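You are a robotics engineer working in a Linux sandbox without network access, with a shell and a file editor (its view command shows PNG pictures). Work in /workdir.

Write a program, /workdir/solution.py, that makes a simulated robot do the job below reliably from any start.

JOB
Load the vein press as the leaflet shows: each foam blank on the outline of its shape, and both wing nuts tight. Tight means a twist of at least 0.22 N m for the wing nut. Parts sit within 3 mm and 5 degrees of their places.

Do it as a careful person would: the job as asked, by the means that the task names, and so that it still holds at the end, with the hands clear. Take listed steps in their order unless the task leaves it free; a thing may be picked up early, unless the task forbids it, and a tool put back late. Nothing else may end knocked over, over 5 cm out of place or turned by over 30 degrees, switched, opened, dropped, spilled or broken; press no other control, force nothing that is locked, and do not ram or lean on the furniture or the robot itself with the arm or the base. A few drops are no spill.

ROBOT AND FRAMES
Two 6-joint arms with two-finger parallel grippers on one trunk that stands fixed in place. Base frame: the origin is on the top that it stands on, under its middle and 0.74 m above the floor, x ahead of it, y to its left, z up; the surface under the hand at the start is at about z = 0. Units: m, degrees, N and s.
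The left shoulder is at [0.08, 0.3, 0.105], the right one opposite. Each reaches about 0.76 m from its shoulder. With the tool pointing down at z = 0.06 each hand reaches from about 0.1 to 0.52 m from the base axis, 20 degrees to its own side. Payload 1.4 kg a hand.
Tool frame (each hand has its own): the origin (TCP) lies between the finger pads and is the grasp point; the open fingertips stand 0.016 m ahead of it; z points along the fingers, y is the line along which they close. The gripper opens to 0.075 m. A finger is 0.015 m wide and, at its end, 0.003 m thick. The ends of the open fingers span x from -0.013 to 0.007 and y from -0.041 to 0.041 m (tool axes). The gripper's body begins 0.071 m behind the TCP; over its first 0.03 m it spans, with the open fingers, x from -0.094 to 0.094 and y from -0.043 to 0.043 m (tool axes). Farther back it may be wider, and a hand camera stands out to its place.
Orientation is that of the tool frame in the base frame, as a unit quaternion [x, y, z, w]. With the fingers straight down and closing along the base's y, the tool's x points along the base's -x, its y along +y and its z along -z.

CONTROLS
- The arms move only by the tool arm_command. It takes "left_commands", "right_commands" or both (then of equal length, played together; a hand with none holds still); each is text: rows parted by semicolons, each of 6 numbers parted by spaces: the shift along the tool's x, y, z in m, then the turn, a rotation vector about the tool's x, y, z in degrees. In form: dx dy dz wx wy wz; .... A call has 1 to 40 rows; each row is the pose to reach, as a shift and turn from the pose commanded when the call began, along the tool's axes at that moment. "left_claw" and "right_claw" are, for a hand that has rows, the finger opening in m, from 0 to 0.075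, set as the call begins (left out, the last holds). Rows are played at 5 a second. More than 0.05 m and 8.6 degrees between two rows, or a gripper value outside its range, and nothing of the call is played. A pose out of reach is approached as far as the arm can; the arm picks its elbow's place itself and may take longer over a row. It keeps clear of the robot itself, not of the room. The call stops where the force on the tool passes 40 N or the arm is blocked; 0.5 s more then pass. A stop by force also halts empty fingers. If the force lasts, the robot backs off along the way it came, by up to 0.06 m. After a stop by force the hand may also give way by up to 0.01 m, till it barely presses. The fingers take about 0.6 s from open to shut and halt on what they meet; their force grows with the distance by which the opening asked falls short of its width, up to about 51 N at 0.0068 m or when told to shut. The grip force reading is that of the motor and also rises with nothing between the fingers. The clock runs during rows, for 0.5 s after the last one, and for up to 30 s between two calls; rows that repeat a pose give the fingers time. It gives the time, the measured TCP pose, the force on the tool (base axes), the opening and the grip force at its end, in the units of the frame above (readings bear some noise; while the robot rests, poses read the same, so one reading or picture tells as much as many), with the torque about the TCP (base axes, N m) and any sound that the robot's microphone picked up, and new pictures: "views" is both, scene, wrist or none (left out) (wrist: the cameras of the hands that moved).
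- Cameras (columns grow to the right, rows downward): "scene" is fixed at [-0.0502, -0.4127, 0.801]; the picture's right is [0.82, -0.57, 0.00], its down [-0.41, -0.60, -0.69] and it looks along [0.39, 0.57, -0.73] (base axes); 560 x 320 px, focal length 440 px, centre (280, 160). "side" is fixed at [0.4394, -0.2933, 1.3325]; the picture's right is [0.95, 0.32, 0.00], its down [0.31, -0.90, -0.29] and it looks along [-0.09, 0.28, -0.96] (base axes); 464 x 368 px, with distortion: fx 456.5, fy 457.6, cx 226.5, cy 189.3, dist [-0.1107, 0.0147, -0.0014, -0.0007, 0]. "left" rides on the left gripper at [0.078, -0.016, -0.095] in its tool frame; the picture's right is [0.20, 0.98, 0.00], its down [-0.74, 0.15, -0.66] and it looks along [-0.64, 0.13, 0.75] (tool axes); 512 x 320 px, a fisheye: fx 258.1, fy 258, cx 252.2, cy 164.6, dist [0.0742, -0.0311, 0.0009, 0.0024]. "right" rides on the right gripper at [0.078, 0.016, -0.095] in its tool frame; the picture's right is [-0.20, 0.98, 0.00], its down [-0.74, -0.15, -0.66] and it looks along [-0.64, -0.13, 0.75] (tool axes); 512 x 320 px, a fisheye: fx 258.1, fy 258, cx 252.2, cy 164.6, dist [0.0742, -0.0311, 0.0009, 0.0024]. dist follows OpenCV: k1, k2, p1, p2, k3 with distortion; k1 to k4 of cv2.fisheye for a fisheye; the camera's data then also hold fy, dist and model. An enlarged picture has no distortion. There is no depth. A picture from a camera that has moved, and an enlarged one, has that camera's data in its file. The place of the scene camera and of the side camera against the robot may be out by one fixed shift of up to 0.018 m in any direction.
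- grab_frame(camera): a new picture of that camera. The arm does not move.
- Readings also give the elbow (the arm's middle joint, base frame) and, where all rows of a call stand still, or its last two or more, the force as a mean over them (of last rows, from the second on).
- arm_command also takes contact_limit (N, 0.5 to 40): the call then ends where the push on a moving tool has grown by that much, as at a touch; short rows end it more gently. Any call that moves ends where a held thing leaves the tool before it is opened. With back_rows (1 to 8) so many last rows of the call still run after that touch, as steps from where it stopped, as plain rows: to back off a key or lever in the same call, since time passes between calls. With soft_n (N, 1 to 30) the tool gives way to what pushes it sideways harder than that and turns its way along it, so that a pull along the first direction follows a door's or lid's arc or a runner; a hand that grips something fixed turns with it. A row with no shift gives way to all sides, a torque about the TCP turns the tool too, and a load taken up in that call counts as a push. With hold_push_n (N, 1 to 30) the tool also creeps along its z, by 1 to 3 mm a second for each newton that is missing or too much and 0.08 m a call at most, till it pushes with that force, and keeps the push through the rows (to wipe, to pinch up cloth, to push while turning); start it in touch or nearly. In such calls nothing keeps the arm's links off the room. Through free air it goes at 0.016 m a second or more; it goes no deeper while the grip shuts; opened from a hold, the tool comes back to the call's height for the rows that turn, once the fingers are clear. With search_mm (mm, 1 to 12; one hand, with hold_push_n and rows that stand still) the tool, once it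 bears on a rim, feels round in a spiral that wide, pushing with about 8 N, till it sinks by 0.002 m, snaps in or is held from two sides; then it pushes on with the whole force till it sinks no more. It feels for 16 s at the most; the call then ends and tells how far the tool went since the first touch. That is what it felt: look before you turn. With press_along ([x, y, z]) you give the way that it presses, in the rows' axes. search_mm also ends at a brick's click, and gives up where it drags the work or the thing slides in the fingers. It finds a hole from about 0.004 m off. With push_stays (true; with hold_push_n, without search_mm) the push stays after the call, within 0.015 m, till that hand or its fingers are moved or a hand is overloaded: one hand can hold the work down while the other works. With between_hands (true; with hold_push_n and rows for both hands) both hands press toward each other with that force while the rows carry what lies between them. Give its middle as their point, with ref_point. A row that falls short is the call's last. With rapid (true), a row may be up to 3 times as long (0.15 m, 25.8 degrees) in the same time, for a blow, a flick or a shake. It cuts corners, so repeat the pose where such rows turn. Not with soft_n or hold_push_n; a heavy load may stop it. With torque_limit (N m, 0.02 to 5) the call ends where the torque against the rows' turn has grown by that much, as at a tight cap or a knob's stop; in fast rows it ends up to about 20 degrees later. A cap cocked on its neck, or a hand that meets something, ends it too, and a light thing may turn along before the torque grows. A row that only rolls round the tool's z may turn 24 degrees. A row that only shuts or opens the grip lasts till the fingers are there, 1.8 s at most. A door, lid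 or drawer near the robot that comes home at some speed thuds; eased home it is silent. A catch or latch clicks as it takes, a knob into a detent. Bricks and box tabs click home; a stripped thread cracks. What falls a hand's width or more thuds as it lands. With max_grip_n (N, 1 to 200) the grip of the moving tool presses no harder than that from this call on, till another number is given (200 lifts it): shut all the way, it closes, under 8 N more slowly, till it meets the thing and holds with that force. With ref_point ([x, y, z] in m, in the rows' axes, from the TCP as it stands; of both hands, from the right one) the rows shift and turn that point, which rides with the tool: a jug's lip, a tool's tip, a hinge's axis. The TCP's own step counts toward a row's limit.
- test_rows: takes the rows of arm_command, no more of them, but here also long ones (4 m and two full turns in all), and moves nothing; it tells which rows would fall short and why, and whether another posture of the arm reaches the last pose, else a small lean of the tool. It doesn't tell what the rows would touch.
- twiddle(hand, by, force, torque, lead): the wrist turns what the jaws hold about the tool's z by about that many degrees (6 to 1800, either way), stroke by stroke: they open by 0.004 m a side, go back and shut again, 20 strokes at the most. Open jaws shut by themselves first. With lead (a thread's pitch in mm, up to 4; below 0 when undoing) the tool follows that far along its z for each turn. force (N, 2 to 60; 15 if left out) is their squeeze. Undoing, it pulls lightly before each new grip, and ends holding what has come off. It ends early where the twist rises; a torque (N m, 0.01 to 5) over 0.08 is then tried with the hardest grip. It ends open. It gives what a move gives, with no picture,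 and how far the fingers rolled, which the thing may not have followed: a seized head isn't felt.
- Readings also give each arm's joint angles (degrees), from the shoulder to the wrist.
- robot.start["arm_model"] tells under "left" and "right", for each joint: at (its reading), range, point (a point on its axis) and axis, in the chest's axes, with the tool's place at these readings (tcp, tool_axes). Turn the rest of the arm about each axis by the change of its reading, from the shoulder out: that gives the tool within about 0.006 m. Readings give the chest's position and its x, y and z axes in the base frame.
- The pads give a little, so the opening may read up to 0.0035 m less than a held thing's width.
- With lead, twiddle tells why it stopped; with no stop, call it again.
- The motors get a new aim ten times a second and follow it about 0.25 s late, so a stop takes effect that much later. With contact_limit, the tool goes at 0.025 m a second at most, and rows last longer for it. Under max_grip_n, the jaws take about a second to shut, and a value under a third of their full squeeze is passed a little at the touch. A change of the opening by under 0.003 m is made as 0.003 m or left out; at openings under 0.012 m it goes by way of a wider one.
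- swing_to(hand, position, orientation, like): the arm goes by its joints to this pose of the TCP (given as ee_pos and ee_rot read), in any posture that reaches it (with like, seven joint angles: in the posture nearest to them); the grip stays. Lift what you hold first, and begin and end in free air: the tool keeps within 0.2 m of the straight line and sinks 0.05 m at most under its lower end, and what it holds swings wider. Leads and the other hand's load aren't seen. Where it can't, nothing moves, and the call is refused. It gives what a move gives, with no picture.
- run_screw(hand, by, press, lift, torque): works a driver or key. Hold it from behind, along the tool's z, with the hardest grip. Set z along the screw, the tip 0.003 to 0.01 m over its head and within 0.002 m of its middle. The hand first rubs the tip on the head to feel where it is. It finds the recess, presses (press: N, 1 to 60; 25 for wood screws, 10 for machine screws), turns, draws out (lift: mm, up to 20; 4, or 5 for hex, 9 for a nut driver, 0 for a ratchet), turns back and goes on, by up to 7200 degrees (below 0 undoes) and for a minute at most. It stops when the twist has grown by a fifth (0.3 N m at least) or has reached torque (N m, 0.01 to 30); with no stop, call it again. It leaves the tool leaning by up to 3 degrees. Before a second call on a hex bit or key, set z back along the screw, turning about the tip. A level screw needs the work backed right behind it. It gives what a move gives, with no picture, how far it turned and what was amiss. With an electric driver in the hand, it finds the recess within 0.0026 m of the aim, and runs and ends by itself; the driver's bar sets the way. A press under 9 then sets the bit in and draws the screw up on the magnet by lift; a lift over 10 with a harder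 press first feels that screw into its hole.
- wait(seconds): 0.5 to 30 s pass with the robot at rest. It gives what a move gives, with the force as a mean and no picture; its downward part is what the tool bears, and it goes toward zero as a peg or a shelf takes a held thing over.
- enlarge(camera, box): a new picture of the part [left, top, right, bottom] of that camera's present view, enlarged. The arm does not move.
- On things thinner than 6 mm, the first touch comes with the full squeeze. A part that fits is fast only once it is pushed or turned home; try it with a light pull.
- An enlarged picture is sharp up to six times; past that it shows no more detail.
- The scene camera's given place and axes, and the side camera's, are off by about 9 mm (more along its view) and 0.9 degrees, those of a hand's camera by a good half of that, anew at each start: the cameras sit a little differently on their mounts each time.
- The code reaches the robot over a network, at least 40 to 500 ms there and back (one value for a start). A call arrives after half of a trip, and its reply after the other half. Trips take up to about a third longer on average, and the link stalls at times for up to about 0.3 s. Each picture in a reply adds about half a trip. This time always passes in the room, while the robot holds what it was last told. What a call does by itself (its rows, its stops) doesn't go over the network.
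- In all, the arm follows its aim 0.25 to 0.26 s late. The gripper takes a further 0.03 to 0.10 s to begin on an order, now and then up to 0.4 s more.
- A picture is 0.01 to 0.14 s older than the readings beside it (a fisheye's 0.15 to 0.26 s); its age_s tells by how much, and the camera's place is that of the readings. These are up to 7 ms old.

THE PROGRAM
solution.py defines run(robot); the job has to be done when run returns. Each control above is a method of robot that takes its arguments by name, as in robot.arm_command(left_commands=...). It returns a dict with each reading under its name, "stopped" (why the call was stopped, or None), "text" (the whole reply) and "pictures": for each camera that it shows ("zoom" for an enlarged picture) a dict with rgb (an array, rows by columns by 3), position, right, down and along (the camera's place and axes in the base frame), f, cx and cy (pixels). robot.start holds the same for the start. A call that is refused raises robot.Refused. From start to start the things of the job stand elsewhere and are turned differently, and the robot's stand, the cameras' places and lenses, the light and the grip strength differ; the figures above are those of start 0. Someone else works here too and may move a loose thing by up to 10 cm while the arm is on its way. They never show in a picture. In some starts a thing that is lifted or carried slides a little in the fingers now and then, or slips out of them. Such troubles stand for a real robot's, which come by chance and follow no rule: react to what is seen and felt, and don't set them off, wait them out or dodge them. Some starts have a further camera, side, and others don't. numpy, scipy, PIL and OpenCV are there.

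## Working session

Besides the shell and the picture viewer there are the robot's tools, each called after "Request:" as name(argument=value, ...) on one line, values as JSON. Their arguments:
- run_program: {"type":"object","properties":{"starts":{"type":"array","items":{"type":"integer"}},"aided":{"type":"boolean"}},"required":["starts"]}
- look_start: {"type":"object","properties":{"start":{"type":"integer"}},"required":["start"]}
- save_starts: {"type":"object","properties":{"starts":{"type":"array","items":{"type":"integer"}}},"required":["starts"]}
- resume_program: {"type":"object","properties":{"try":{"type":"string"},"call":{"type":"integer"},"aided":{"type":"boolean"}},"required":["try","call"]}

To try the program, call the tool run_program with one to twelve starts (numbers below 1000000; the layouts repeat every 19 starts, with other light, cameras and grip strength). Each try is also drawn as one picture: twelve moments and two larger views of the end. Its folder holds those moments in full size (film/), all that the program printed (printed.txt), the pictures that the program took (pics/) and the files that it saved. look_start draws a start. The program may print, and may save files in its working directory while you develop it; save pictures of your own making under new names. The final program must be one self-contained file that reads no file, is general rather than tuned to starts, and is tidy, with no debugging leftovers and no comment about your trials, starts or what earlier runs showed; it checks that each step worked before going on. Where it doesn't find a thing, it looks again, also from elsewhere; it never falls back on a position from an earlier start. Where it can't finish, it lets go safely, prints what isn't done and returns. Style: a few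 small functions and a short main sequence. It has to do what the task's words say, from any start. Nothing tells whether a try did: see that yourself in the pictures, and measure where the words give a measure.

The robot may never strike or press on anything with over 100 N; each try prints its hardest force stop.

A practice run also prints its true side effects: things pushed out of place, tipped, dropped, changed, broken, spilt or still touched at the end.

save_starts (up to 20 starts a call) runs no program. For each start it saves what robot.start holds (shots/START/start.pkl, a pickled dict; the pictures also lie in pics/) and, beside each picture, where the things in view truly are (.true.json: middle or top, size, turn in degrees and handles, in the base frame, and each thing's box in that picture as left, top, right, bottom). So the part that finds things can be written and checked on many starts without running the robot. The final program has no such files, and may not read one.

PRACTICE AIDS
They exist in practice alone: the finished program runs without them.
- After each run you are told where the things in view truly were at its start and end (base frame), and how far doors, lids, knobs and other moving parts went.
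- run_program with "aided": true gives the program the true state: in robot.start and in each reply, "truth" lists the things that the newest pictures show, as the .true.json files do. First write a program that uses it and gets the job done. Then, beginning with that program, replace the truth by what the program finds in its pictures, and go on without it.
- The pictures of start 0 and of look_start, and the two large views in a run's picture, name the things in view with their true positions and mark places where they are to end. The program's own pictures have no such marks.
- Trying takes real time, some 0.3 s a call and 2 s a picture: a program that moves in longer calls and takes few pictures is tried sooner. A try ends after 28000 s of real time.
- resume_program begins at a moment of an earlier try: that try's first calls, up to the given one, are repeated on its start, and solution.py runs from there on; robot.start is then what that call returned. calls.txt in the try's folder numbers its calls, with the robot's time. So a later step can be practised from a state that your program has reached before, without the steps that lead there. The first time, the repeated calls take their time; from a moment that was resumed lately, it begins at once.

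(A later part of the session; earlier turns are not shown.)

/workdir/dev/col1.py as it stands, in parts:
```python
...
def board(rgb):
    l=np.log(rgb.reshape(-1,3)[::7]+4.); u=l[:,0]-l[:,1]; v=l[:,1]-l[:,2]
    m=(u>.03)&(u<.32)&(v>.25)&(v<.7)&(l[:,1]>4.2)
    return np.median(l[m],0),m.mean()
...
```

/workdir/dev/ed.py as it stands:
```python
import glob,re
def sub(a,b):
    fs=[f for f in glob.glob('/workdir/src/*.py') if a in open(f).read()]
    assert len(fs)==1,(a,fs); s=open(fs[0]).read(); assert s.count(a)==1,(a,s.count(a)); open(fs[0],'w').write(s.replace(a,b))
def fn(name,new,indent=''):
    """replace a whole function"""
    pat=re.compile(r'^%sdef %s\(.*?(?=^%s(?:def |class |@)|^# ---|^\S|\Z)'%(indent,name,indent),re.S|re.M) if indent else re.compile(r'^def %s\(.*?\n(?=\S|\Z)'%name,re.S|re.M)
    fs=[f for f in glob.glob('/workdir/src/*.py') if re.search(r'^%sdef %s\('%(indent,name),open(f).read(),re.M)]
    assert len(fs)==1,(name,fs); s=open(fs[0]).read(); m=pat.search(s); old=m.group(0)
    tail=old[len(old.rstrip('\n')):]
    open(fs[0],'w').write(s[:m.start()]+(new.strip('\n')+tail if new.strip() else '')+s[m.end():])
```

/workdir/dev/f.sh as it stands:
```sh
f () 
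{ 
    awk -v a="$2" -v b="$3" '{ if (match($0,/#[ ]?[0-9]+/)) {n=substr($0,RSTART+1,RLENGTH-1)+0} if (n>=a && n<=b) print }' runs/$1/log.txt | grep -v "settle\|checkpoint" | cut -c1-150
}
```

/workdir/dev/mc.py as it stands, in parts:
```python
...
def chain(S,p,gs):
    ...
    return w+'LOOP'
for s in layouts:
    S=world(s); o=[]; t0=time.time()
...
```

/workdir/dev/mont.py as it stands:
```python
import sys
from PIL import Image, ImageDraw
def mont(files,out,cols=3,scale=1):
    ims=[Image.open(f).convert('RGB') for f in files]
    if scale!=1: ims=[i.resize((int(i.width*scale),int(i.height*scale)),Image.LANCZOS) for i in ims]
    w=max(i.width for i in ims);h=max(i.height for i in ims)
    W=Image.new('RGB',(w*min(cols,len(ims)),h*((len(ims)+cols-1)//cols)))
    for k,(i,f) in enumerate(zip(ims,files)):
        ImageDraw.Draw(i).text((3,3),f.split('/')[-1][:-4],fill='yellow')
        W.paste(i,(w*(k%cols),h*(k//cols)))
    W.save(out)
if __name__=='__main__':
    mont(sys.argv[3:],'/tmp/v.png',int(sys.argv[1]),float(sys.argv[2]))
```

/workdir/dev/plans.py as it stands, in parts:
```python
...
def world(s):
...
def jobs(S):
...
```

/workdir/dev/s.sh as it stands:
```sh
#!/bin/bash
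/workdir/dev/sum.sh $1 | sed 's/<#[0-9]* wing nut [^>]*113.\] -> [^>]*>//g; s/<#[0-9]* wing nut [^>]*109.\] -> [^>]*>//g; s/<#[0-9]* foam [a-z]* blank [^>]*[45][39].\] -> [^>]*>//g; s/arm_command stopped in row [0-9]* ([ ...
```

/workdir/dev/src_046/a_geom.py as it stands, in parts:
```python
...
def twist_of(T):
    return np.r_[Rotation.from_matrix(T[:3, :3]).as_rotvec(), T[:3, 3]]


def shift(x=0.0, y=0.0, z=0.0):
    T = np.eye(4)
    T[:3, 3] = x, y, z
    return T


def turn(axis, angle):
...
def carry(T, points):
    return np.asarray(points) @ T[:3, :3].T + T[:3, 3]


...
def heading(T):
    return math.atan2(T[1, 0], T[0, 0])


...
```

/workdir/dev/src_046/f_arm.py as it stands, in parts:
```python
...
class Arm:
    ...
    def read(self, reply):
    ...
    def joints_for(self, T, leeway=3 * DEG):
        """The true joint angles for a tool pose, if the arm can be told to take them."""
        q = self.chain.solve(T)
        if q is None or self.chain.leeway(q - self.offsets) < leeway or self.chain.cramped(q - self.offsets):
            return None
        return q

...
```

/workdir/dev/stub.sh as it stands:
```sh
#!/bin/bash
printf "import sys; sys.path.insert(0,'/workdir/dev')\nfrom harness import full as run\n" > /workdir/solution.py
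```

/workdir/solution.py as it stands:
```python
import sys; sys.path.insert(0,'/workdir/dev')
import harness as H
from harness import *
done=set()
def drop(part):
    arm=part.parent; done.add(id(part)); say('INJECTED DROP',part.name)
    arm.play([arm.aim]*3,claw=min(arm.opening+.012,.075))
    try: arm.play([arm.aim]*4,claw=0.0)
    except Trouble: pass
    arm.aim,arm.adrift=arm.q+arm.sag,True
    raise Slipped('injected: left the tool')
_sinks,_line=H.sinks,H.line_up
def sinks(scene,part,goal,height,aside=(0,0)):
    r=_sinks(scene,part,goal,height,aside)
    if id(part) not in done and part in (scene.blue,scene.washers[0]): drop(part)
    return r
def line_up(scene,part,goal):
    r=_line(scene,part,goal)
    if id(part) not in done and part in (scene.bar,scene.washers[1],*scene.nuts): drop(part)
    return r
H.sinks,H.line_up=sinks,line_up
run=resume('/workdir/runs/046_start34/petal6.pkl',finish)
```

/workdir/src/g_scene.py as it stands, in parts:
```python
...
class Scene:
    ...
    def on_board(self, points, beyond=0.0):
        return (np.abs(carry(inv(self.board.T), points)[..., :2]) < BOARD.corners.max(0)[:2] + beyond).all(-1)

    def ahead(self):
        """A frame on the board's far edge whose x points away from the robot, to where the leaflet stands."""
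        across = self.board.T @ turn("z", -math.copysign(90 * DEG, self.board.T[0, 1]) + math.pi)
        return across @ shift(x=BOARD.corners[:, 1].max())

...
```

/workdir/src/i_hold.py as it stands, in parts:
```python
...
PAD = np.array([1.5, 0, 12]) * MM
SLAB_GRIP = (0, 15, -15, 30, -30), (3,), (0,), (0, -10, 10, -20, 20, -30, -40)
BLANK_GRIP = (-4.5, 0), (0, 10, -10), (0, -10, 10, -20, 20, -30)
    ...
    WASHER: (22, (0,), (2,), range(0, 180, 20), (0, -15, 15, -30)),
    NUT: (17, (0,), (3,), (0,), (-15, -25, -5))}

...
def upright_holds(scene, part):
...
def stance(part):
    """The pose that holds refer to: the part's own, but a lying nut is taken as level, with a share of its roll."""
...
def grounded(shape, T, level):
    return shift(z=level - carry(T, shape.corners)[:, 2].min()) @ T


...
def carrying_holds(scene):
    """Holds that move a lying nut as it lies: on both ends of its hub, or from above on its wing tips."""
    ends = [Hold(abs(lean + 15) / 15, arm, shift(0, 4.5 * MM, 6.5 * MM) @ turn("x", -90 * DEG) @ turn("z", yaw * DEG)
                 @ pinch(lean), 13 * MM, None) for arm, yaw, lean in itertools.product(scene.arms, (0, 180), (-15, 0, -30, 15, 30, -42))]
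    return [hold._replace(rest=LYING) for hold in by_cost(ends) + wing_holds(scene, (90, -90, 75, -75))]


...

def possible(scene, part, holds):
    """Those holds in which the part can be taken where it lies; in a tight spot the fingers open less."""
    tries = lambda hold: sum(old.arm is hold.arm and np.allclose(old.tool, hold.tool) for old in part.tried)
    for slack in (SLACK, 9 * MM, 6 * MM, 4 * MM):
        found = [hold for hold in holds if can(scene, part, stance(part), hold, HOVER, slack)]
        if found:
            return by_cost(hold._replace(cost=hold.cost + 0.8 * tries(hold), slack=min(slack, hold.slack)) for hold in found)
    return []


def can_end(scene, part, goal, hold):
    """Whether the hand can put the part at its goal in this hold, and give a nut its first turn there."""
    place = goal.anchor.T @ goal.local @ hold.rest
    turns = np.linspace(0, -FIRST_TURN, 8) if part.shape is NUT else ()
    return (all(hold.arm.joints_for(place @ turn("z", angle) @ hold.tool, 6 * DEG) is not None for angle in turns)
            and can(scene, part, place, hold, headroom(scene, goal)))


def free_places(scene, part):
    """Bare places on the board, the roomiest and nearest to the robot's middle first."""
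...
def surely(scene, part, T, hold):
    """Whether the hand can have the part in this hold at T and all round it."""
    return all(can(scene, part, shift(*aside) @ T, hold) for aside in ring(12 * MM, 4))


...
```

```bash
cd /workdir/dev && cat why.py | head -40; cat > mc2.py <<'E'
from plans import *
exec(open('mc.py').read().split('for s in layouts')[0].split('\n',3)[3])
for s,name,c,yaw in ((6,'clam',(343,183),-90),(7,'blue',(98,133),76),(7,'wing',(423,-267),180),(10,'wing',(471,-242),-147)):
    S=world(s)
    for p,gs in jobs(S):
        if p.name.startswith(name):
            T=turn('z',yaw*DEG)@(turn('x',90*DEG) if p.shape is NUT and s==10 else UPRIGHT); T=shift(*np.r_[c,0]*MM-carry(T,p.shape.middle))@T
            p.put(grounded(p.shape,T,BOARD_TOP*S.on_board(carry(T,p.shape.corners)).all()),0,0)
            print(s,name,'board',(S.board.T[:3,3]*1e3).round(),round(heading(S.board.T)/DEG),'in ahead',(carry(inv(S.ahead())@p.T,p.shape.middle)*1e3).round(),'base',(S.base.T[:3,3]*1e3).round())
            hs=upright_holds(S,p) if p.T[2,2]>.7 else carrying_holds(S)
            print('   holds',len(hs),'reach',sum(all(h.arm.joints_for(shift(z=z)@stance(p)@h.tool,4*DEG) is not None for z in (0,HOVER)) for h in hs),'possible',len(possible(S,p,hs)),chain(S,p,gs)); break
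        p.put(gs[0].anchor.T@gs[0].local,0,0,S.base)
E
python3 mc2.py
```

```text
from off4 import *
import harness
def why(scene, part, T, hold, rise=HOVER):
    tool, shapes = T @ hold.tool, hand(opening_for(hold.width))
    for z in (0,rise):
        q=hold.arm.chain.solve(shift(z=z)@tool)
        if q is None: return 'far'
        if hold.arm.joints_for(shift(z=z) @ tool, 4 * DEG) is None: return 'lim%s'%np.round(q/DEG)
    g=lambda ss,ob:min(gap(s,tool@at,*o) for s,at in ss for o in ob)*1e3
    return 'gr%.1f cl%.1f palm%.1f wrist%.1f'%(g(shapes[:2],ground(scene)),g(shapes[:2],clutter(scene,part)),g(shapes[2:3],ground(scene)+clutter(scene,part)),g(shapes[3:],ground(scene)+clutter(scene,part)))
if __name__=='__main__':
  R=Fake(None); S=restore(R,'/tmp/s21.pkl') if os.path.exists('/tmp/s21.pkl') else None
  if S is None:
    R,S,shots=loadshots('/workdir/runs/011_start21'); S.take_stock(shots); R.n=R.t=0; dump(S,'/tmp/s21')
  for p,g in ((S.teal,on_posts(S,12)[0]),(S.leaf,on_posts(S,28)[0])):
    for h in upright_holds(S,p):
        if h.arm.hand=='left' and abs(h.tool[0,3])<.025 and h.cost<3.1: print(p.name,twist_of(h.tool)/UNITS,why(S,p,p.T,h),'|',why(S,p,g.anchor.T@g.local,h,headroom(S,g)))Traceback (most recent call last):
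  File "/workdir/dev/mc2.py", line 2, in <module>
    exec(open('mc.py').read().split('for s in layouts')[0].split('\n',3)[3])
         ~~~~^^^^^^^^^
FileNotFoundError: [Errno 2] No such file or directory: 'mc.py'
```

```bash
cd /workdir/dev && sed -i "s#open('mc.py')#open('/workdir/dev/mc.py')#" mc2.py && python3 mc2.py; cat /tmp/p1.txt | tail -1
```

```text
6 clam board [300. 200.   0.] -90 in ahead [-107.  -17.   16.] base [280. 200.   9.]
   holds 140 reach 63 possible 0 FAIL
7 blue board [300. 150.   0.] -90 in ahead [-352.  -17.    7.] base [280. 150.   9.]
   holds 140 reach 32 possible 1 FAIL
7 wing board [300. 150.   0.] -90 in ahead [ -27. -417.   12.] base [280. 150.   9.]
   holds 12 reach 3 possible 0 FAIL
10 wing board [350. 100.   0.] -90 in ahead [ -29. -342.    8.] base [330. 100.   9.]
   holds 32 reach 8 possible 0 FAIL
8 blue[147, 463, 7, -117]:FAIL 16s
```

```bash
cd /workdir/dev && python3 - <<'E'
from ed import *
sub('SLAB_GRIP = (0, 15, -15, 30, -30),','SLAB_GRIP = (0, 15, -15, 30, -30, 60, -60),')
sub('(-15, -25, -5))}','(-15, -25, -5, -40, 15))}')
E
python3 mc2.py; cat > mc3.py <<'E'
from plans import *
for s,c,yaw in ((7,(98,133),76),(8,(147,463),-117)):
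    S=world(s)
    for p,gs in jobs(S):
        if p is S.blue:
            p.put(shift(*np.r_[c,0]*MM)@turn('z',yaw*DEG),0,0)
            hs=upright_holds(S,p); f=possible(S,p,hs); pl=list(free_places(S,p))
            print(s,[(h.arm.hand,h.cost,twist_of(h.tool)/UNITS) for h in f],len(pl),[[sum(can(S,p,T,h) for T in pl),sum(surely(S,p,T,h) for T in pl)] for h in f[:3]], sum(any(can_end(S,p,g,h) for g in gs) for h in hs))
            break
        p.put(gs[0].anchor.T@gs[0].local,0,0,S.base)
E
python3 mc3.py
```

```text
6 clam board [300. 200.   0.] -90 in ahead [-107.  -17.   16.] base [280. 200.   9.]
   holds 196 reach 89 possible 2 l6s4
7 blue board [300. 150.   0.] -90 in ahead [-352.  -17.    7.] base [280. 150.   9.]
   holds 196 reach 45 possible 1 FAIL
7 wing board [300. 150.   0.] -90 in ahead [ -27. -417.   12.] base [280. 150.   9.]
   holds 20 reach 4 possible 0 FAIL
10 wing board [350. 100.   0.] -90 in ahead [ -29. -342.    8.] base [330. 100.   9.]
   holds 32 reach 8 possible 0 FAIL
7 [('right', 1.0, array([  0. , 180. ,   0. , -13.5,   0. ,  19. ]))] 210 [[0, 0]] 61
8 [] 232 [] 67
```

```bash
cd /workdir && dev/stub.sh && cp -r src dev/src_052
```

```text
(no output)
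```

Request:
run_program(starts=[41,56,45,51,52,43], aided=true)

```text
start 41: the program ran to its end; ended at 1676 s after 852 calls; force stops 0; side effects: none; picture: runs/052_start41/film.png
truly, at the start (base frame, m): press base middle [0.287, 0.142, 0.056], turned 96.0 degrees; teal mould middle [0.305, 0.365, 0.016], turned -90.0 degrees; foam leaf blank middle [0.313, -0.021, 0.019], turned -90.0 degrees; cream mould middle [0.4, 0.365, 0.016], turned -90.0 degrees; foam petal blank middle [0.225, -0.02, 0.019], turned -90.0 degrees; blue mould middle [0.21, 0.414, 0.016], turned -74.0 degrees; clamp bar middle [0.405, 0.15, 0.016], turned -90.0 degrees; thick washer middle [0.38, -0.027, 0.014], turned -10.0 degrees; thick washer middle [0.364, 0.035, 0.014], turned -16.0 degrees; wing nut middle [0.139, -0.014, 0.008], turned 13.0 degrees; wing nut middle [0.313, -0.132, 0.018], turned 171.0 degrees; red plug middle [0.326, -0.359, 0.007], turned -90.0 degrees; press work board middle [0.3, 0.15, 0.009], turned -90.0 degrees; vein press leaflet middle [0.563, 0.119, 0.133], turned -90.0 degrees; red plug middle [0.326, -0.431, 0.007], turned -90.0 degrees; red lead middle [0.217, -0.395, 0.003]
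truly, at the end (base frame, m): press base middle [0.287, 0.142, 0.056], turned 95.0 degrees; teal mould middle [0.288, 0.142, 0.03], turned 95.0 degrees; foam leaf blank middle [0.29, 0.141, 0.038], turned 95.0 degrees; cream mould middle [0.286, 0.142, 0.047], turned 95.0 degrees; foam petal blank middle [0.286, 0.143, 0.055], turned 95.0 degrees; blue mould middle [0.287, 0.142, 0.063], turned 95.0 degrees; clamp bar middle [0.287, 0.143, 0.077], turned -85.0 degrees; thick washer middle [0.28, 0.212, 0.088], turned 83.0 degrees; thick washer middle [0.293, 0.072, 0.089], turned -176.0 degrees; wing nut middle [0.281, 0.212, 0.105], turned -90.0 degrees; wing nut middle [0.293, 0.072, 0.105], turned 100.0 degrees; red lead middle [0.217, -0.395, 0.003]; red plug middle [0.326, -0.359, 0.007], turned -90.0 degrees; red plug middle [0.326, -0.431, 0.007], turned -90.0 degrees; white plug middle [0.326, -0.508, 0.007], turned -90.0 degrees; press work board middle [0.3, 0.15, 0.009], turned -90.0 degrees
The press is loaded and both wing nuts are tight.

start 56: the program ran to its end; ended at 1999 s after 1056 calls; force stops 0; side effects: none; picture: runs/052_start56/film.png
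truly, at the start (base frame, m): press base middle [0.332, 0.151, 0.056], turned 176.0 degrees; teal mould middle [0.355, 0.315, 0.016], turned -90.0 degrees; foam leaf blank middle [0.363, -0.071, 0.019], turned -90.0 degrees; cream mould middle [0.45, 0.315, 0.016], turned -90.0 degrees; foam petal blank middle [0.275, -0.07, 0.019], turned -90.0 degrees; blue mould middle [0.221, 0.389, 0.016], turned 154.0 degrees; clamp bar middle [0.465, 0.115, 0.016], turned 92.0 degrees; thick washer middle [0.4, 0.036, 0.014], turned 87.0 degrees; thick washer middle [0.428, -0.099, 0.014], turned -21.0 degrees; wing nut middle [0.328, -0.204, 0.018], turned 159.0 degrees; wing nut middle [0.189, 0.072, 0.008], turned -9.0 degrees; red plug middle [0.376, -0.409, 0.007], turned -90.0 degrees; red plug middle [0.376, -0.481, 0.007], turned -90.0 degrees; press work board middle [0.35, 0.1, 0.009], turned -90.0 degrees; red lead middle [0.267, -0.445, 0.003]; white plug middle [0.376, -0.558, 0.007], turned -90.0 degrees
truly, at the end (base frame, m): press base middle [0.331, 0.152, 0.056], turned 176.0 degrees; teal mould middle [0.332, 0.152, 0.03], turned 176.0 degrees; foam leaf blank middle [0.331, 0.154, 0.038], turned 176.0 degrees; cream mould middle [0.332, 0.152, 0.047], turned 176.0 degrees; foam petal blank middle [0.333, 0.151, 0.055], turned 176.0 degrees; blue mould middle [0.332, 0.151, 0.063], turned 176.0 degrees; clamp bar middle [0.332, 0.151, 0.077], turned 176.0 degrees; thick washer middle [0.401, 0.146, 0.089], turned -53.0 degrees; thick washer middle [0.261, 0.156, 0.088], turned -152.0 degrees; wing nut middle [0.401, 0.147, 0.106], turned -161.0 degrees; wing nut middle [0.262, 0.157, 0.105], turned -170.0 degrees; red lead middle [0.267, -0.445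, 0.003]; red plug middle [0.376, -0.409, 0.007], turned -90.0 degrees; red plug middle [0.376, -0.481, 0.007], turned -90.0 degrees; white plug middle [0.376, -0.558, 0.007], turned -90.0 degrees; press work board middle [0.35, 0.1, 0.009], turned -90.0 degrees
The press is loaded and both wing nuts are tight.

start 45: the program ran to its end; ended at 1672 s after 858 calls; force stops 0; side effects: none; picture: runs/052_start45/film.png
truly, at the start (base frame, m): press base middle [0.28, 0.15, 0.056], turned -90.0 degrees; teal mould middle [0.305, 0.365, 0.016], turned -90.0 degrees; foam leaf blank middle [0.313, -0.021, 0.019], turned -90.0 degrees; cream mould middle [0.4, 0.365, 0.016], turned -90.0 degrees; foam petal blank middle [0.225, -0.02, 0.019], turned -90.0 degrees; blue mould middle [0.172, 0.175, 0.016], turned 76.0 degrees; clamp bar middle [0.37, 0.17, 0.016], turned -90.0 degrees; thick washer middle [0.428, 0.106, 0.014], turned -95.0 degrees; thick washer middle [0.4, 0.035, 0.014], turned -66.0 degrees; wing nut middle [0.389, -0.188, 0.012], turned 180.0 degrees; wing nut middle [0.373, -0.123, 0.018], turned 156.0 degrees; red plug middle [0.326, -0.359, 0.007], turned -90.0 degrees; vein press leaflet middle [0.567, 0.191, 0.133], turned -90.0 degrees; press work board middle [0.3, 0.15, 0.009], turned -90.0 degrees; red plug middle [0.326, -0.431, 0.007], turned -90.0 degrees; red lead middle [0.217, -0.395, 0.003]
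truly, at the end (base frame, m): press base middle [0.28, 0.15, 0.056], turned -91.0 degrees; teal mould middle [0.281, 0.151, 0.03], turned -91.0 degrees; foam leaf blank middle [0.28, 0.15, 0.038], turned -91.0 degrees; cream mould middle [0.28, 0.15, 0.047], turned -91.0 degrees; foam petal blank middle [0.28, 0.149, 0.055], turned -91.0 degrees; blue mould middle [0.281, 0.15, 0.063], turned -91.0 degrees; clamp bar middle [0.281, 0.15, 0.077], turned -91.0 degrees; thick washer middle [0.28, 0.08, 0.088], turned -137.0 degrees; thick washer middle [0.281, 0.221, 0.089], turned -56.0 degrees; wing nut middle [0.28, 0.08, 0.105], turned 60.0 degrees; wing nut middle [0.281, 0.22, 0.105], turned 95.0 degrees; red lead middle [0.217, -0.395, 0.003]; red plug middle [0.326, -0.359, 0.007], turned -90.0 degrees; red plug middle [0.326, -0.431, 0.007], turned -90.0 degrees; white plug middle [0.326, -0.508, 0.007], turned -90.0 degrees; press work board middle [0.3, 0.15, 0.009], turned -90.0 degrees
The press is loaded and both wing nuts are tight.

start 51: the program ran to its end; ended at 2221 s after 1133 calls; force stops 0; side effects: none; picture: runs/052_start51/film.png
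truly, at the start (base frame, m): press base middle [0.33, 0.0, 0.056], turned -90.0 degrees; teal mould middle [0.355, 0.215, 0.016], turned -90.0 degrees; foam leaf blank middle [0.363, -0.171, 0.019], turned -90.0 degrees; cream mould middle [0.45, 0.215, 0.016], turned -90.0 degrees; foam petal blank middle [0.275, -0.17, 0.019], turned -90.0 degrees; blue mould middle [0.19, 0.108, 0.015], turned 3.0 degrees; clamp bar middle [0.455, 0.0, 0.016], turned -90.0 degrees; thick washer middle [0.467, -0.124, 0.014], turned -145.0 degrees; thick washer middle [0.41, 0.053, 0.014], turned 169.0 degrees; wing nut middle [0.283, -0.302, 0.018], turned 86.0 degrees; wing nut middle [0.201, -0.148, 0.018], turned -42.0 degrees; red plug middle [0.376, -0.509, 0.007], turned -90.0 degrees; red lead middle [0.267, -0.545, 0.003]; red plug middle [0.376, -0.581, 0.007], turned -90.0 degrees; press work board middle [0.35, 0.0, 0.009], turned -90.0 degrees; vein press leaflet middle [0.613, -0.003, 0.133], turned -91.0 degrees
truly, at the end (base frame, m): press base middle [0.33, 0.0, 0.056], turned -91.0 degrees; teal mould middle [0.33, 0.0, 0.03], turned -91.0 degrees; foam leaf blank middle [0.328, -0.001, 0.038], turned -91.0 degrees; cream mould middle [0.33, 0.0, 0.046], turned -91.0 degrees; foam petal blank middle [0.33, -0.001, 0.055], turned -91.0 degrees; blue mould middle [0.33, 0.001, 0.063], turned -91.0 degrees; clamp bar middle [0.33, 0.001, 0.077], turned -91.0 degrees; thick washer middle [0.329, -0.069, 0.089], turned 123.0 degrees; thick washer middle [0.331, 0.07, 0.089], turned -154.0 degrees; wing nut middle [0.331, 0.07, 0.105], turned 5.0 degrees; wing nut middle [0.329, -0.07, 0.105], turned -109.0 degrees; red lead middle [0.267, -0.545, 0.003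]; red plug middle [0.376, -0.509, 0.007], turned -90.0 degrees; red plug middle [0.376, -0.581, 0.007], turned -90.0 degrees; white plug middle [0.376, -0.658, 0.007], turned -90.0 degrees; press work board middle [0.35, 0.0, 0.009], turned -90.0 degrees
The press is loaded and both wing nuts are tight.

start 52: the program ran to its end; ended at 1912 s after 966 calls; force stops 0; side effects: none; picture: runs/052_start52/film.png
truly, at the start (base frame, m): press base middle [0.33, 0.1, 0.056], turned -90.0 degrees; teal mould middle [0.355, 0.315, 0.016], turned -90.0 degrees; foam leaf blank middle [0.363, -0.071, 0.019], turned -90.0 degrees; cream mould middle [0.45, 0.315, 0.016], turned -90.0 degrees; foam petal blank middle [0.275, -0.07, 0.019], turned -90.0 degrees; blue mould middle [0.212, 0.201, 0.016], turned -81.0 degrees; clamp bar middle [0.455, 0.1, 0.016], turned -90.0 degrees; thick washer middle [0.398, 0.116, 0.014], turned 116.0 degrees; thick washer middle [0.424, -0.062, 0.014], turned -127.0 degrees; wing nut middle [0.238, -0.228, 0.008], turned 93.0 degrees; wing nut middle [0.247, 0.035, 0.018], turned 172.0 degrees; red plug middle [0.376, -0.409, 0.007], turned -90.0 degrees; red plug middle [0.376, -0.481, 0.007], turned -90.0 degrees; press work board middle [0.35, 0.1, 0.009], turned -90.0 degrees; red lead middle [0.267, -0.445, 0.003]; vein press leaflet middle [0.612, 0.118, 0.133], turned -91.0 degrees
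truly, at the end (base frame, m): press base middle [0.33, 0.101, 0.056], turned -90.0 degrees; teal mould middle [0.331, 0.101, 0.03], turned -90.0 degrees; foam leaf blank middle [0.33, 0.1, 0.038], turned -90.0 degrees; cream mould middle [0.331, 0.101, 0.046], turned -90.0 degrees; foam petal blank middle [0.331, 0.101, 0.055], turned -91.0 degrees; blue mould middle [0.33, 0.1, 0.063], turned -91.0 degrees; clamp bar middle [0.331, 0.102, 0.077], turned -90.0 degrees; thick washer middle [0.331, 0.171, 0.088], turned 39.0 degrees; thick washer middle [0.33, 0.03, 0.089], turned -137.0 degrees; wing nut middle [0.331, 0.171, 0.105], turned -40.0 degrees; wing nut middle [0.33, 0.031, 0.105], turned 17.0 degrees; red lead middle [0.267, -0.445, 0.003]; red plug middle [0.376, -0.409, 0.007], turned -90.0 degrees; red plug middle [0.376, -0.481, 0.007], turned -90.0 degrees; white plug middle [0.376, -0.558, 0.007], turned -90.0 degrees; press work board middle [0.35, 0.1, 0.009], turned -90.0 degrees
The press is loaded and both wing nuts are tight.

start 43: the program ran to its end; ended at 1931 s after 919 calls; force stops 0; side effects: none; picture: runs/052_start43/film.png
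truly, at the start (base frame, m): press base middle [0.33, 0.1, 0.056], turned -90.0 degrees; teal mould middle [0.355, 0.315, 0.016], turned -90.0 degrees; foam leaf blank middle [0.363, -0.071, 0.019], turned -90.0 degrees; cream mould middle [0.45, 0.315, 0.016], turned -90.0 degrees; foam petal blank middle [0.275, -0.07, 0.019], turned -90.0 degrees; blue mould middle [0.212, 0.188, 0.016], turned -105.0 degrees; clamp bar middle [0.455, 0.1, 0.016], turned -90.0 degrees; thick washer middle [0.411, 0.032, 0.014], turned -105.0 degrees; thick washer middle [0.471, -0.026, 0.014], turned 174.0 degrees; wing nut middle [0.433, -0.227, 0.008], turned 137.0 degrees; wing nut middle [0.191, -0.121, 0.008], turned 53.0 degrees; red plug middle [0.376, -0.409, 0.007], turned -90.0 degrees; red plug middle [0.376, -0.481, 0.007], turned -90.0 degrees; press work board middle [0.35, 0.1, 0.009], turned -90.0 degrees; red lead middle [0.267, -0.445, 0.003]; vein press leaflet middle [0.608, 0.102, 0.133], turned -91.0 degrees
truly, at the end (base frame, m): press base middle [0.33, 0.101, 0.056], turned -91.0 degrees; teal mould middle [0.33, 0.101, 0.03], turned -91.0 degrees; foam leaf blank middle [0.328, 0.098, 0.038], turned -91.0 degrees; cream mould middle [0.331, 0.101, 0.047], turned -91.0 degrees; foam petal blank middle [0.331, 0.1, 0.055], turned -91.0 degrees; blue mould middle [0.331, 0.1, 0.063], turned -91.0 degrees; clamp bar middle [0.331, 0.1, 0.077], turned -91.0 degrees; thick washer middle [0.33, 0.031, 0.089], turned -66.0 degrees; thick washer middle [0.332, 0.171, 0.089], turned 74.0 degrees; wing nut middle [0.331, 0.171, 0.105], turned 55.0 degrees; wing nut middle [0.33, 0.031, 0.105], turned -41.0 degrees; red lead middle [0.267, -0.445, 0.003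]; red plug middle [0.376, -0.409, 0.007], turned -90.0 degrees; red plug middle [0.376, -0.481, 0.007], turned -90.0 degrees; white plug middle [0.376, -0.558, 0.007], turned -90.0 degrees; press work board middle [0.35, 0.101, 0.009], turned -90.0 degrees
The press is loaded and both wing nuts are tight.
```

```bash
cd /workdir; dev/s.sh 052
```

```text
=== 052_start41 OK.
 teal:l leaf:l> [ 0.5  0.   0.1  0.6 -0.   0.3] leaf:l [-0.1  0.3 -0.2 -0.7 -0.5  0.6] cream:l petal:l {188 left} blue:l clamp:l washer:l washer:l wing:r> wing:l  wing:l> wing:l> wing:l   tight@84.2(0.53)  tight@84.7(0.55) tight@85.1(0.56)
END calls 852 t 1676.0 real 1299
=== 052_start43 OK.
 teal:l leaf:l [ 0.   0.  -0.5  1.6  0.8  0.6] cream:l petal:l [ 0.  -0.1 -0.5  1.2  0.4  0.1] blue:l clamp:l washer:l washer:l wing:r> wing:l> wing:l  wing:l> wing:l> wing:l   tight@84.5(0.59)   tight@85.5(0.61) tight@84.6(0.53)
END calls 919 t 1931.1 real 1440
=== 052_start45 OK.
 teal:l leaf:l [ 0.1 -0.5 -0.2  0.   0.3  0.9] cream:l petal:l {165 left} blue:l clamp:l washer:l washer:l wing:l> wing:l  wing:r   tight@84.6(0.56)  tight@85.1(0.54) tight@84.8(0.5)
END calls 858 t 1672.0 real 1305
=== 052_start51 OK.
 teal:l leaf:r [0.1 0.1 0.3 0.1 0.1 0.5] cream:l~~ petal:l {185 left} blue:l {241 left}
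  !!(241) the held thing left the tool
 blue:l clamp:l
  !!(334) the clamp bar does not show in the fingers
~~~~~~~~~~~~~~~~
  !!(360) the clamp bar does not go down its posts
  !!(409) the clamp bar does not show in the fingers
 clamp:l washer:l washer:r wing:r> wing:l  wing:r>
  !!(714) the wing nut is not where it was
 wing:l> wing:l> wing:r   tight@84.5(0.67)   tight@85.5(0.53)
  !!(1109) the fingers have missed the wing nut
 tight@84.3(0.52)
END calls 1133 t 2220.6 real 1582
=== 052_start52 OK.
 teal:l leaf:l [-0.  -0.3 -0.3  0.8  0.4  0.6] cream:l petal:l [-0.  -0.2  0.1  0.2  0.7  0.2] blue:l~~~~~~~
  !!(220) the blue mould does not go down its posts
 blue:l clamp:l washer:l washer:l wing:r> wing:l> wing:l   wing:l> wing:l> wing:l   tight@84.3(0.61)   tight@85.1(0.55) tight@84.7(0.59)
END calls 966 t 1911.7 real 1434
=== 052_start56 OK.
 teal:l
  !!(49) the press has been moved
 leaf:l> [ 0.9  0.1  0.   1.1 -1.2  0.2] leaf:l [-0.2  0.6 -0.5  0.1 -0.   1.2] cream:l petal:l> {218 left} petal:l {248 left} blue:l clamp:l washer:l washer:l~~ wing:r> wing:l  wing:l> wing:r> wing:l   tight@82.1(0.52)
  !!(966) the wing nut does not show on its post
  tight@83.7(0.55) tight@83.2(0.5)
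END calls 1056 t 1998.5 real 1470
```

```bash
cd /workdir && . dev/f.sh; f 052_start51 312 430 | grep -v " wide \(board\|wing\|washer\)" | cut -c1-135
```

```text
   #315 l zoom clamp bar q0.99 moved [ 0.2  0.5  0.2  0.7 -0.1 -0.6] err [-0.7  0.3 -0.7  0.2]
   #316 l zoom clamp bar q0.99 moved [-0.2 -0.3 -0.   0.1 -0.1  0.3] err [-0.7  0.2 -0.5  0.2]
   #322 l zoom press base q0.97 moved [-0.   0.  -0.1 -0.4  0.1  0.1] err [-0.  0. -0.  0.]
   #323 l zoom press base q0.95 moved [-0.  -0.   0.1  0.1  0.   0. ] err [0. 0. 0. 0.]
   #324 l zoom clamp bar q0.91 moved [ 1.   0.4  0.4 -1.6 -1.3  3.1] err [-1.   1.8  3.6  0.3]
   #324 l zoom press base q0.95 moved [ 0.   0.  -0.   0.1  0.  -0. ] err [ 0. -0.  0.  0.]
   #325 l zoom clamp bar q0.83 moved [-0.3  0.8  0.2 -0.3  0.2 -1. ] err [-0.7  2.1  2.5  0.5]
   #325 l zoom press base q0.93 moved [-0.  -0.   0.1  0.   0.   0.1] err [0. 0. 0. 0.]
   #328 l zoom press base q1.00 moved [ 0.  -0.2  0.   0.9  0.2  0.7] err [ 0. -0. -0.  0.]
   #329 l zoom press base q1.00 moved [ 0.  -0.1  0.1  0.1  0.1  0.4] err [ 0. -0.  0.  0.]
   #330 l zoom clamp bar q0.00 moved [ 0. -0. -0.  0.  0.  0.] err [-0.5  1.6  1.5  1. ]
   #330 l zoom press base q1.00 moved [-0.  -0.1 -0.   0.2 -0.  -0.1] err [0. 0. 0. 0.]
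   #331 l zoom clamp bar q0.00 moved [ 0. -0.  0. -0.  0.  0.] err [-0.5  1.6  1.6  1. ]
   #333 l zoom clamp bar q0.00 moved [-0. -0.  0.  0.  0.  0.] err [-0.6 -0.6 -0.6  0.3]
   #334 l zoom clamp bar q0.75 moved [-1.6  5.2  2.8  0.1 -4.   7.9] err [-4.4 -1.1  7.2  3.1]
TROUBLE the clamp bar does not show in the fingers
   #337 l zoom clamp bar q0.89 moved [-0.8 -1.1 -0.6 -2.9  1.  -2.1] err [0.1 4.8 0.1 0.3]
   #338 l zoom clamp bar q0.00 moved [-0.  0.  0. -0.  0.  0.] err [0.1 4.8 0.1 0.3]
   #340 l zoom clamp bar q0.97 moved [-3.1  0.3  0.2 -0.5 -0.5  0.6] err [-0.1  0.2  0.5  0.5]
   #341 l zoom clamp bar q0.00 moved [-0.  0. -0. -0. -0.  0.] err [-0.1  0.2  0.5  0.5]
   #345 l zoom press base q0.98 moved [-0.   0.  -0.1 -0.3  0.1  0.1] err [0. 0. 0. 0.]
   #346 l zoom press base q0.93 moved [-0.  -0.   0.1  0.1  0.   0. ] err [0. 0. 0. 0.]
   #347 l zoom clamp bar q0.85 moved [ 2.3 -0.3 -0.1 -3.  -3.5  6.4] err [-4.   3.   6.7 -0.2]
   #347 l zoom press base q0.94 moved [ 0.   0.  -0.   0.1  0.  -0. ] err [-0.  0.  0.  0.]
   #348 l zoom clamp bar q0.00 moved [0. 0. 0. 0. 0. 0.] err [-4.   3.2  6.7 -0.1]
   #348 l zoom press base q0.90 moved [-0. -0.  0.  0.  0.  0.] err [ 0. -0.  0.  0.]
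   #350 l zoom clamp bar q0.32 moved [ 0.  0.  0. -0.  0. -0.] err [-4.1 21.9  6.5 -0.3]
   #351 l zoom clamp bar q0.82 moved [-1.6  0.8  0.5  3.4 -0.2  0.2] err [-4.1 18.4  6.7  0.3]
   #354 l zoom press base q0.99 moved [-0.  -0.   0.1 -0.1  0.   0. ] err [ 0.  0. -0.  0.]
   #355 l zoom press base q1.00 moved [ 0.1 -0.2  0.   1.1  0.2  0.7] err [0. 0. 0. 0.]
   #356 l zoom clamp bar q0.51 moved [ 0. -0.  0. -0.  0.  0.] err [-3.8 18.5  7.   0.9]
   #356 l zoom press base q0.85 moved [ 0.   0.  -0.  -0.4  0.1  0.3] err [ 0.  0. -0.  0.]
   #357 l zoom clamp bar q0.71 moved [-0.6  0.2  0.2  0.  -0.3  0.6] err [-4.  18.1  7.3  1.1]
   #360 REPORT clamp bar believed [  0.2  -0.5 107.6   0.1   0.2] true [ 19.   3. 100.  -1.   1.]
down 24 [0. 0.] [-0.6 -1.4  0.3 -5.5  0.2 -8.5] [0.5, 0.1, 0.6]
down 23 [2. 0.] [-0.9 -1.3  0.5 -5.3  3.3 -9.7] [1.9, -2.3, 2.7]
down 23 [1.  1.7] [ -1.2  -1.1   0.2  -3.    1.3 -13.6] [-2.0, 1.7, 0.8]
down 23 [-1.   1.7] [ -1.2  -1.3   0.3  -4.3  -0.5 -13. ] [1.7, -2.0, 3.9]
down 23 [-2.  0.] [ -1.2  -1.8   0.4  -6.9  -0.3 -10.9] [-0.3, 2.0, -0.5]
down 23 [-1.  -1.7] [ -1.3  -1.8   0.2  -7.4   0.6 -10.8] [2.6, -1.7, 2.8]
down 23 [ 1.  -1.7] [ -1.2  -1.9   0.4  -8.4   2.8 -10.1] [-1.2, 0.9, -1.0]
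down 23 [4. 0.] [ -1.   -1.1   0.4  -4.8   3.6 -13.2] [0.3, 0.0, 3.6]
down 23 [3.2 2.4] [ -1.2  -1.6   0.3  -4.    3.9 -13.5] [-0.8, -0.9, 1.6]
down 23 [1.2 3.8] [ -1.3  -2.    0.4  -4.5   2.3 -13.3] [-0.3, 0.8, 1.8]
down 23 [-1.2  3.8] [ -1.2  -2.4   0.5  -5.7   0.4 -12. ] [0.6, -0.5, 1.0]
down 23 [-3.2  2.4] [ -1.3  -2.3   0.5  -6.3  -1.2 -11.5] [-0.2, 0.4, 0.8]
down 23 [-4.  0.] [-1.5 -2.1  0.6 -9.2 -0.9 -9.7] [1.0, -0.2, 0.2]
down 23 [-3.2 -2.4] [-1.1 -1.9  0.2 -9.2 -1.2 -9.4] [1.7, -1.1, 3.1]
down 23 [-1.2 -3.8] [-1.2 -1.4  0.2 -8.5 -0.6 -9. ] [-0.1, 0.1, 0.7]
down 23 [ 1.2 -3.8] [-0.6 -1.3  0.1 -8.4  0.4 -9.1] [0.3, -0.2, 0.1]
BLANK #393 petal blank [330.  -1.  55.] [329.  -1.  47.] own [0. 1.] 0.0
down 23 [ 3.2 -2.4] [-0.9 -1.2  0.2 -6.4  3.5 -9. ] [0.7, -0.8, 2.4]
TROUBLE the clamp bar does not go down its posts
   #395 l zoom clamp bar q0.14 moved [-0.  0. -0.  0.  0.  0.] err [-4.5 17.9  8.6  1.1]
   #396 l zoom clamp bar q0.77 moved [ 0.3 -2.2 -0.   0.9 -0.1  0.1] err [-4.7 17.3  8.7  1.1]
   #401 l zoom press base q0.62 moved [-0.  -0.   0.1 -0.1 -0.1  0. ] err [ 0. -0.  0.  0.]
   #402 l zoom press base q0.70 moved [-0.  -0.   0.   0.1  0.   0. ] err [0. 0. 0. 0.]
   #403 l zoom clamp bar q0.47 moved [-0. -0. -0. -0.  0.  0.] err [-4.2 18.2  8.   1. ]
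   #403 l zoom press base q0.72 moved [-0.  -0.   0.1  0.2 -0.1 -0.1] err [ 0. -0. -0.  0.]
   #404 l zoom clamp bar q0.84 moved [ 0.1 -0.2 -0.1  0.3  0.2 -0.3] err [-3.9 18.   7.8  0.8]
   #404 l zoom press base q0.94 moved [-0. -0.  0.  0.  0.  0.] err [ 0. -0.  0.  0.]
   #406 l zoom press base q1.00 moved [ 0.  -0.2  0.1  0.4  0.7  0.3] err [-0.  0.  0.  0.]
   #407 l zoom press base q1.00 moved [ 0.  -0.1  0.   0.9  0.1  0.2] err [0. 0. 0. 0.]
   #408 l zoom clamp bar q0.61 moved [ 0.1  0.5  0.1  0.1 -3.6  7.5] err [-7.6 18.3 15.7  1. ]
   #408 l zoom press base q0.97 moved [ 0.   0.  -0.  -0.2  0.1  0.3] err [0. 0. 0. 0.]
   #409 l zoom clamp bar q0.68 moved [-0.9 -0.6 -0.2  0.2 -0.5  0.9] err [-8.  18.1 16.3  0.8]
TROUBLE the clamp bar does not show in the fingers
   #411 l zoom clamp bar q0.54 moved [ 0. -0. -0. -0.  0.  0.] err [-8.  18.1 16.3  0.8]
   #412 l zoom clamp bar q0.70 moved [-0.2  0.5  0.3 -0.  -0.4  0.8] err [-8.4 18.1 17.1  1.1]
   #417 l wide clamp bar q0.48 moved [0. 0. 0. 0. 0. 0.] err [ -2.5 -20.4  17.7   1.4]
   #418 l zoom clamp bar q0.27 moved [ 0. -0.  0.  0. -0.  0.] err [ -1.6 -19.7  17.    1.5]
   #419 l zoom clamp bar q0.00 moved [ 0. -0.  0.  0. -0.  0.] err [ -1.6 -19.7  17.    1.5]
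   #421 l zoom clamp bar q0.28 moved [-0. -0. -0.  0.  0.  0.] err [ -2.  -19.9  16.5   1.2]
   #422 l zoom clamp bar q0.80 moved [ 1.8  5.2  2.5 -0.3  0.8 -1.1] err [ -2.4 -19.4  15.4   3.8]
```

```bash
cd /workdir && . dev/f.sh; f 052_start51 296 314 | grep "clamp\|grip" | cut -c1-135;  f 052_start51 423 470 | grep "clamp\|grip\|TROU" | cut -c1-135 | head -12; d=runs/052_start51/ov; python3 dev/mont.py 4 0.75 $d/0315.jpg $d/0316.jpg $d/0324.jpg $d/0325.jpg $d/0330.jpg $d/0331.jpg $d/0340.jpg $d/0341.jpg $d/0347.jpg $d/0348.jpg $d/0350.jpg $d/0351.jpg
```

```text
plan clamp bar left 2.0 [  0.  160.    0.   -2.7   0.   20.4] press base
   #299 l wide clamp bar q1.00 moved [-0.5  0.3  0.   4.3 -0.4 -3.5] err [ 1.1 -5.2 -0.4  0.2]
   #300 l zoom clamp bar q0.95 moved [ 0.  -0.   0.1 -1.5 -0.1  0.6] err [ 0.2  0.6 -0.7  0.3]
   #301 l zoom clamp bar q0.96 moved [-0.  -0.1 -0.   0.  -0.   0.2] err [ 0.2  0.6 -0.5  0.2]
   #304 l zoom clamp bar q0.84 moved [ 0.1 -0.2  0.1  0.9  0.3  0.6] err [ 0.2  0.6 -0.5  0.3]
   #305 l zoom clamp bar q1.00 moved [ 0.   0.  -0.1 -0.2 -0.2  0.4] err [ 0.2  0.6 -0.5  0.2]
gripped 0.0316 56.7 [-0.  -0.3  0.2 -1.3  0.2 -1.4]
   #433 l wide clamp bar q1.00 moved [ 0.1  0.1 -3.5 18.   7.9  0.9] err [-0.7 -2.4  0.1 -0.7]
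   #434 l zoom clamp bar q1.00 moved [-0.1 -0.1  0.2 -0.2 -0.7 -0.2] err [ 0.5 -1.  -0.4 -0.3]
   #435 l zoom clamp bar q1.00 moved [ 0.1  0.  -0.1  0.  -0.  -0.2] err [ 0.5 -1.  -0.5 -0.3]
   #439 l zoom clamp bar q1.00 moved [-0.1 -0.2  0.  -0.7 -0.1 -1.1] err [-0.6 -1.1 -1.3 -0.5]
   #440 l zoom clamp bar q0.89 moved [ 0.   0.1 -0.1  0.6 -0.   0.5] err [-0.2 -0.7 -1.  -0.6]
   #444 l zoom clamp bar q0.89 moved [ 0.  -0.1  0.1 -0.5 -0.   0.1] err [-0.6 -0.5 -1.2 -0.5]
   #445 l zoom clamp bar q0.97 moved [0.  0.1 0.  0.4 0.  0.4] err [-0.4 -0.2 -1.  -0.5]
plan clamp bar left 1.0 [  0.  170.    0.   -0.6   0.   20. ] press base
   #448 l zoom clamp bar q0.96 moved [ 0.  -0.   0.1 -0.5 -0.   0.2] err [-0.3  0.3 -0.7 -0.4]
   #449 l zoom clamp bar q1.00 moved [ 0.  -0.1 -0.   0.  -0.   0.1] err [-0.3  0.3 -0.6 -0.4]
   #451 l zoom clamp bar q0.97 moved [-0.1 -0.   0.1  0.6 -0.3  0.2] err [-0.3  0.3 -0.6 -0.4]
   #452 l zoom clamp bar q1.00 moved [ 0.1  0.2  0.  -0.   0.1 -0.3] err [-0.2  0.3 -0.6 -0.4]
```

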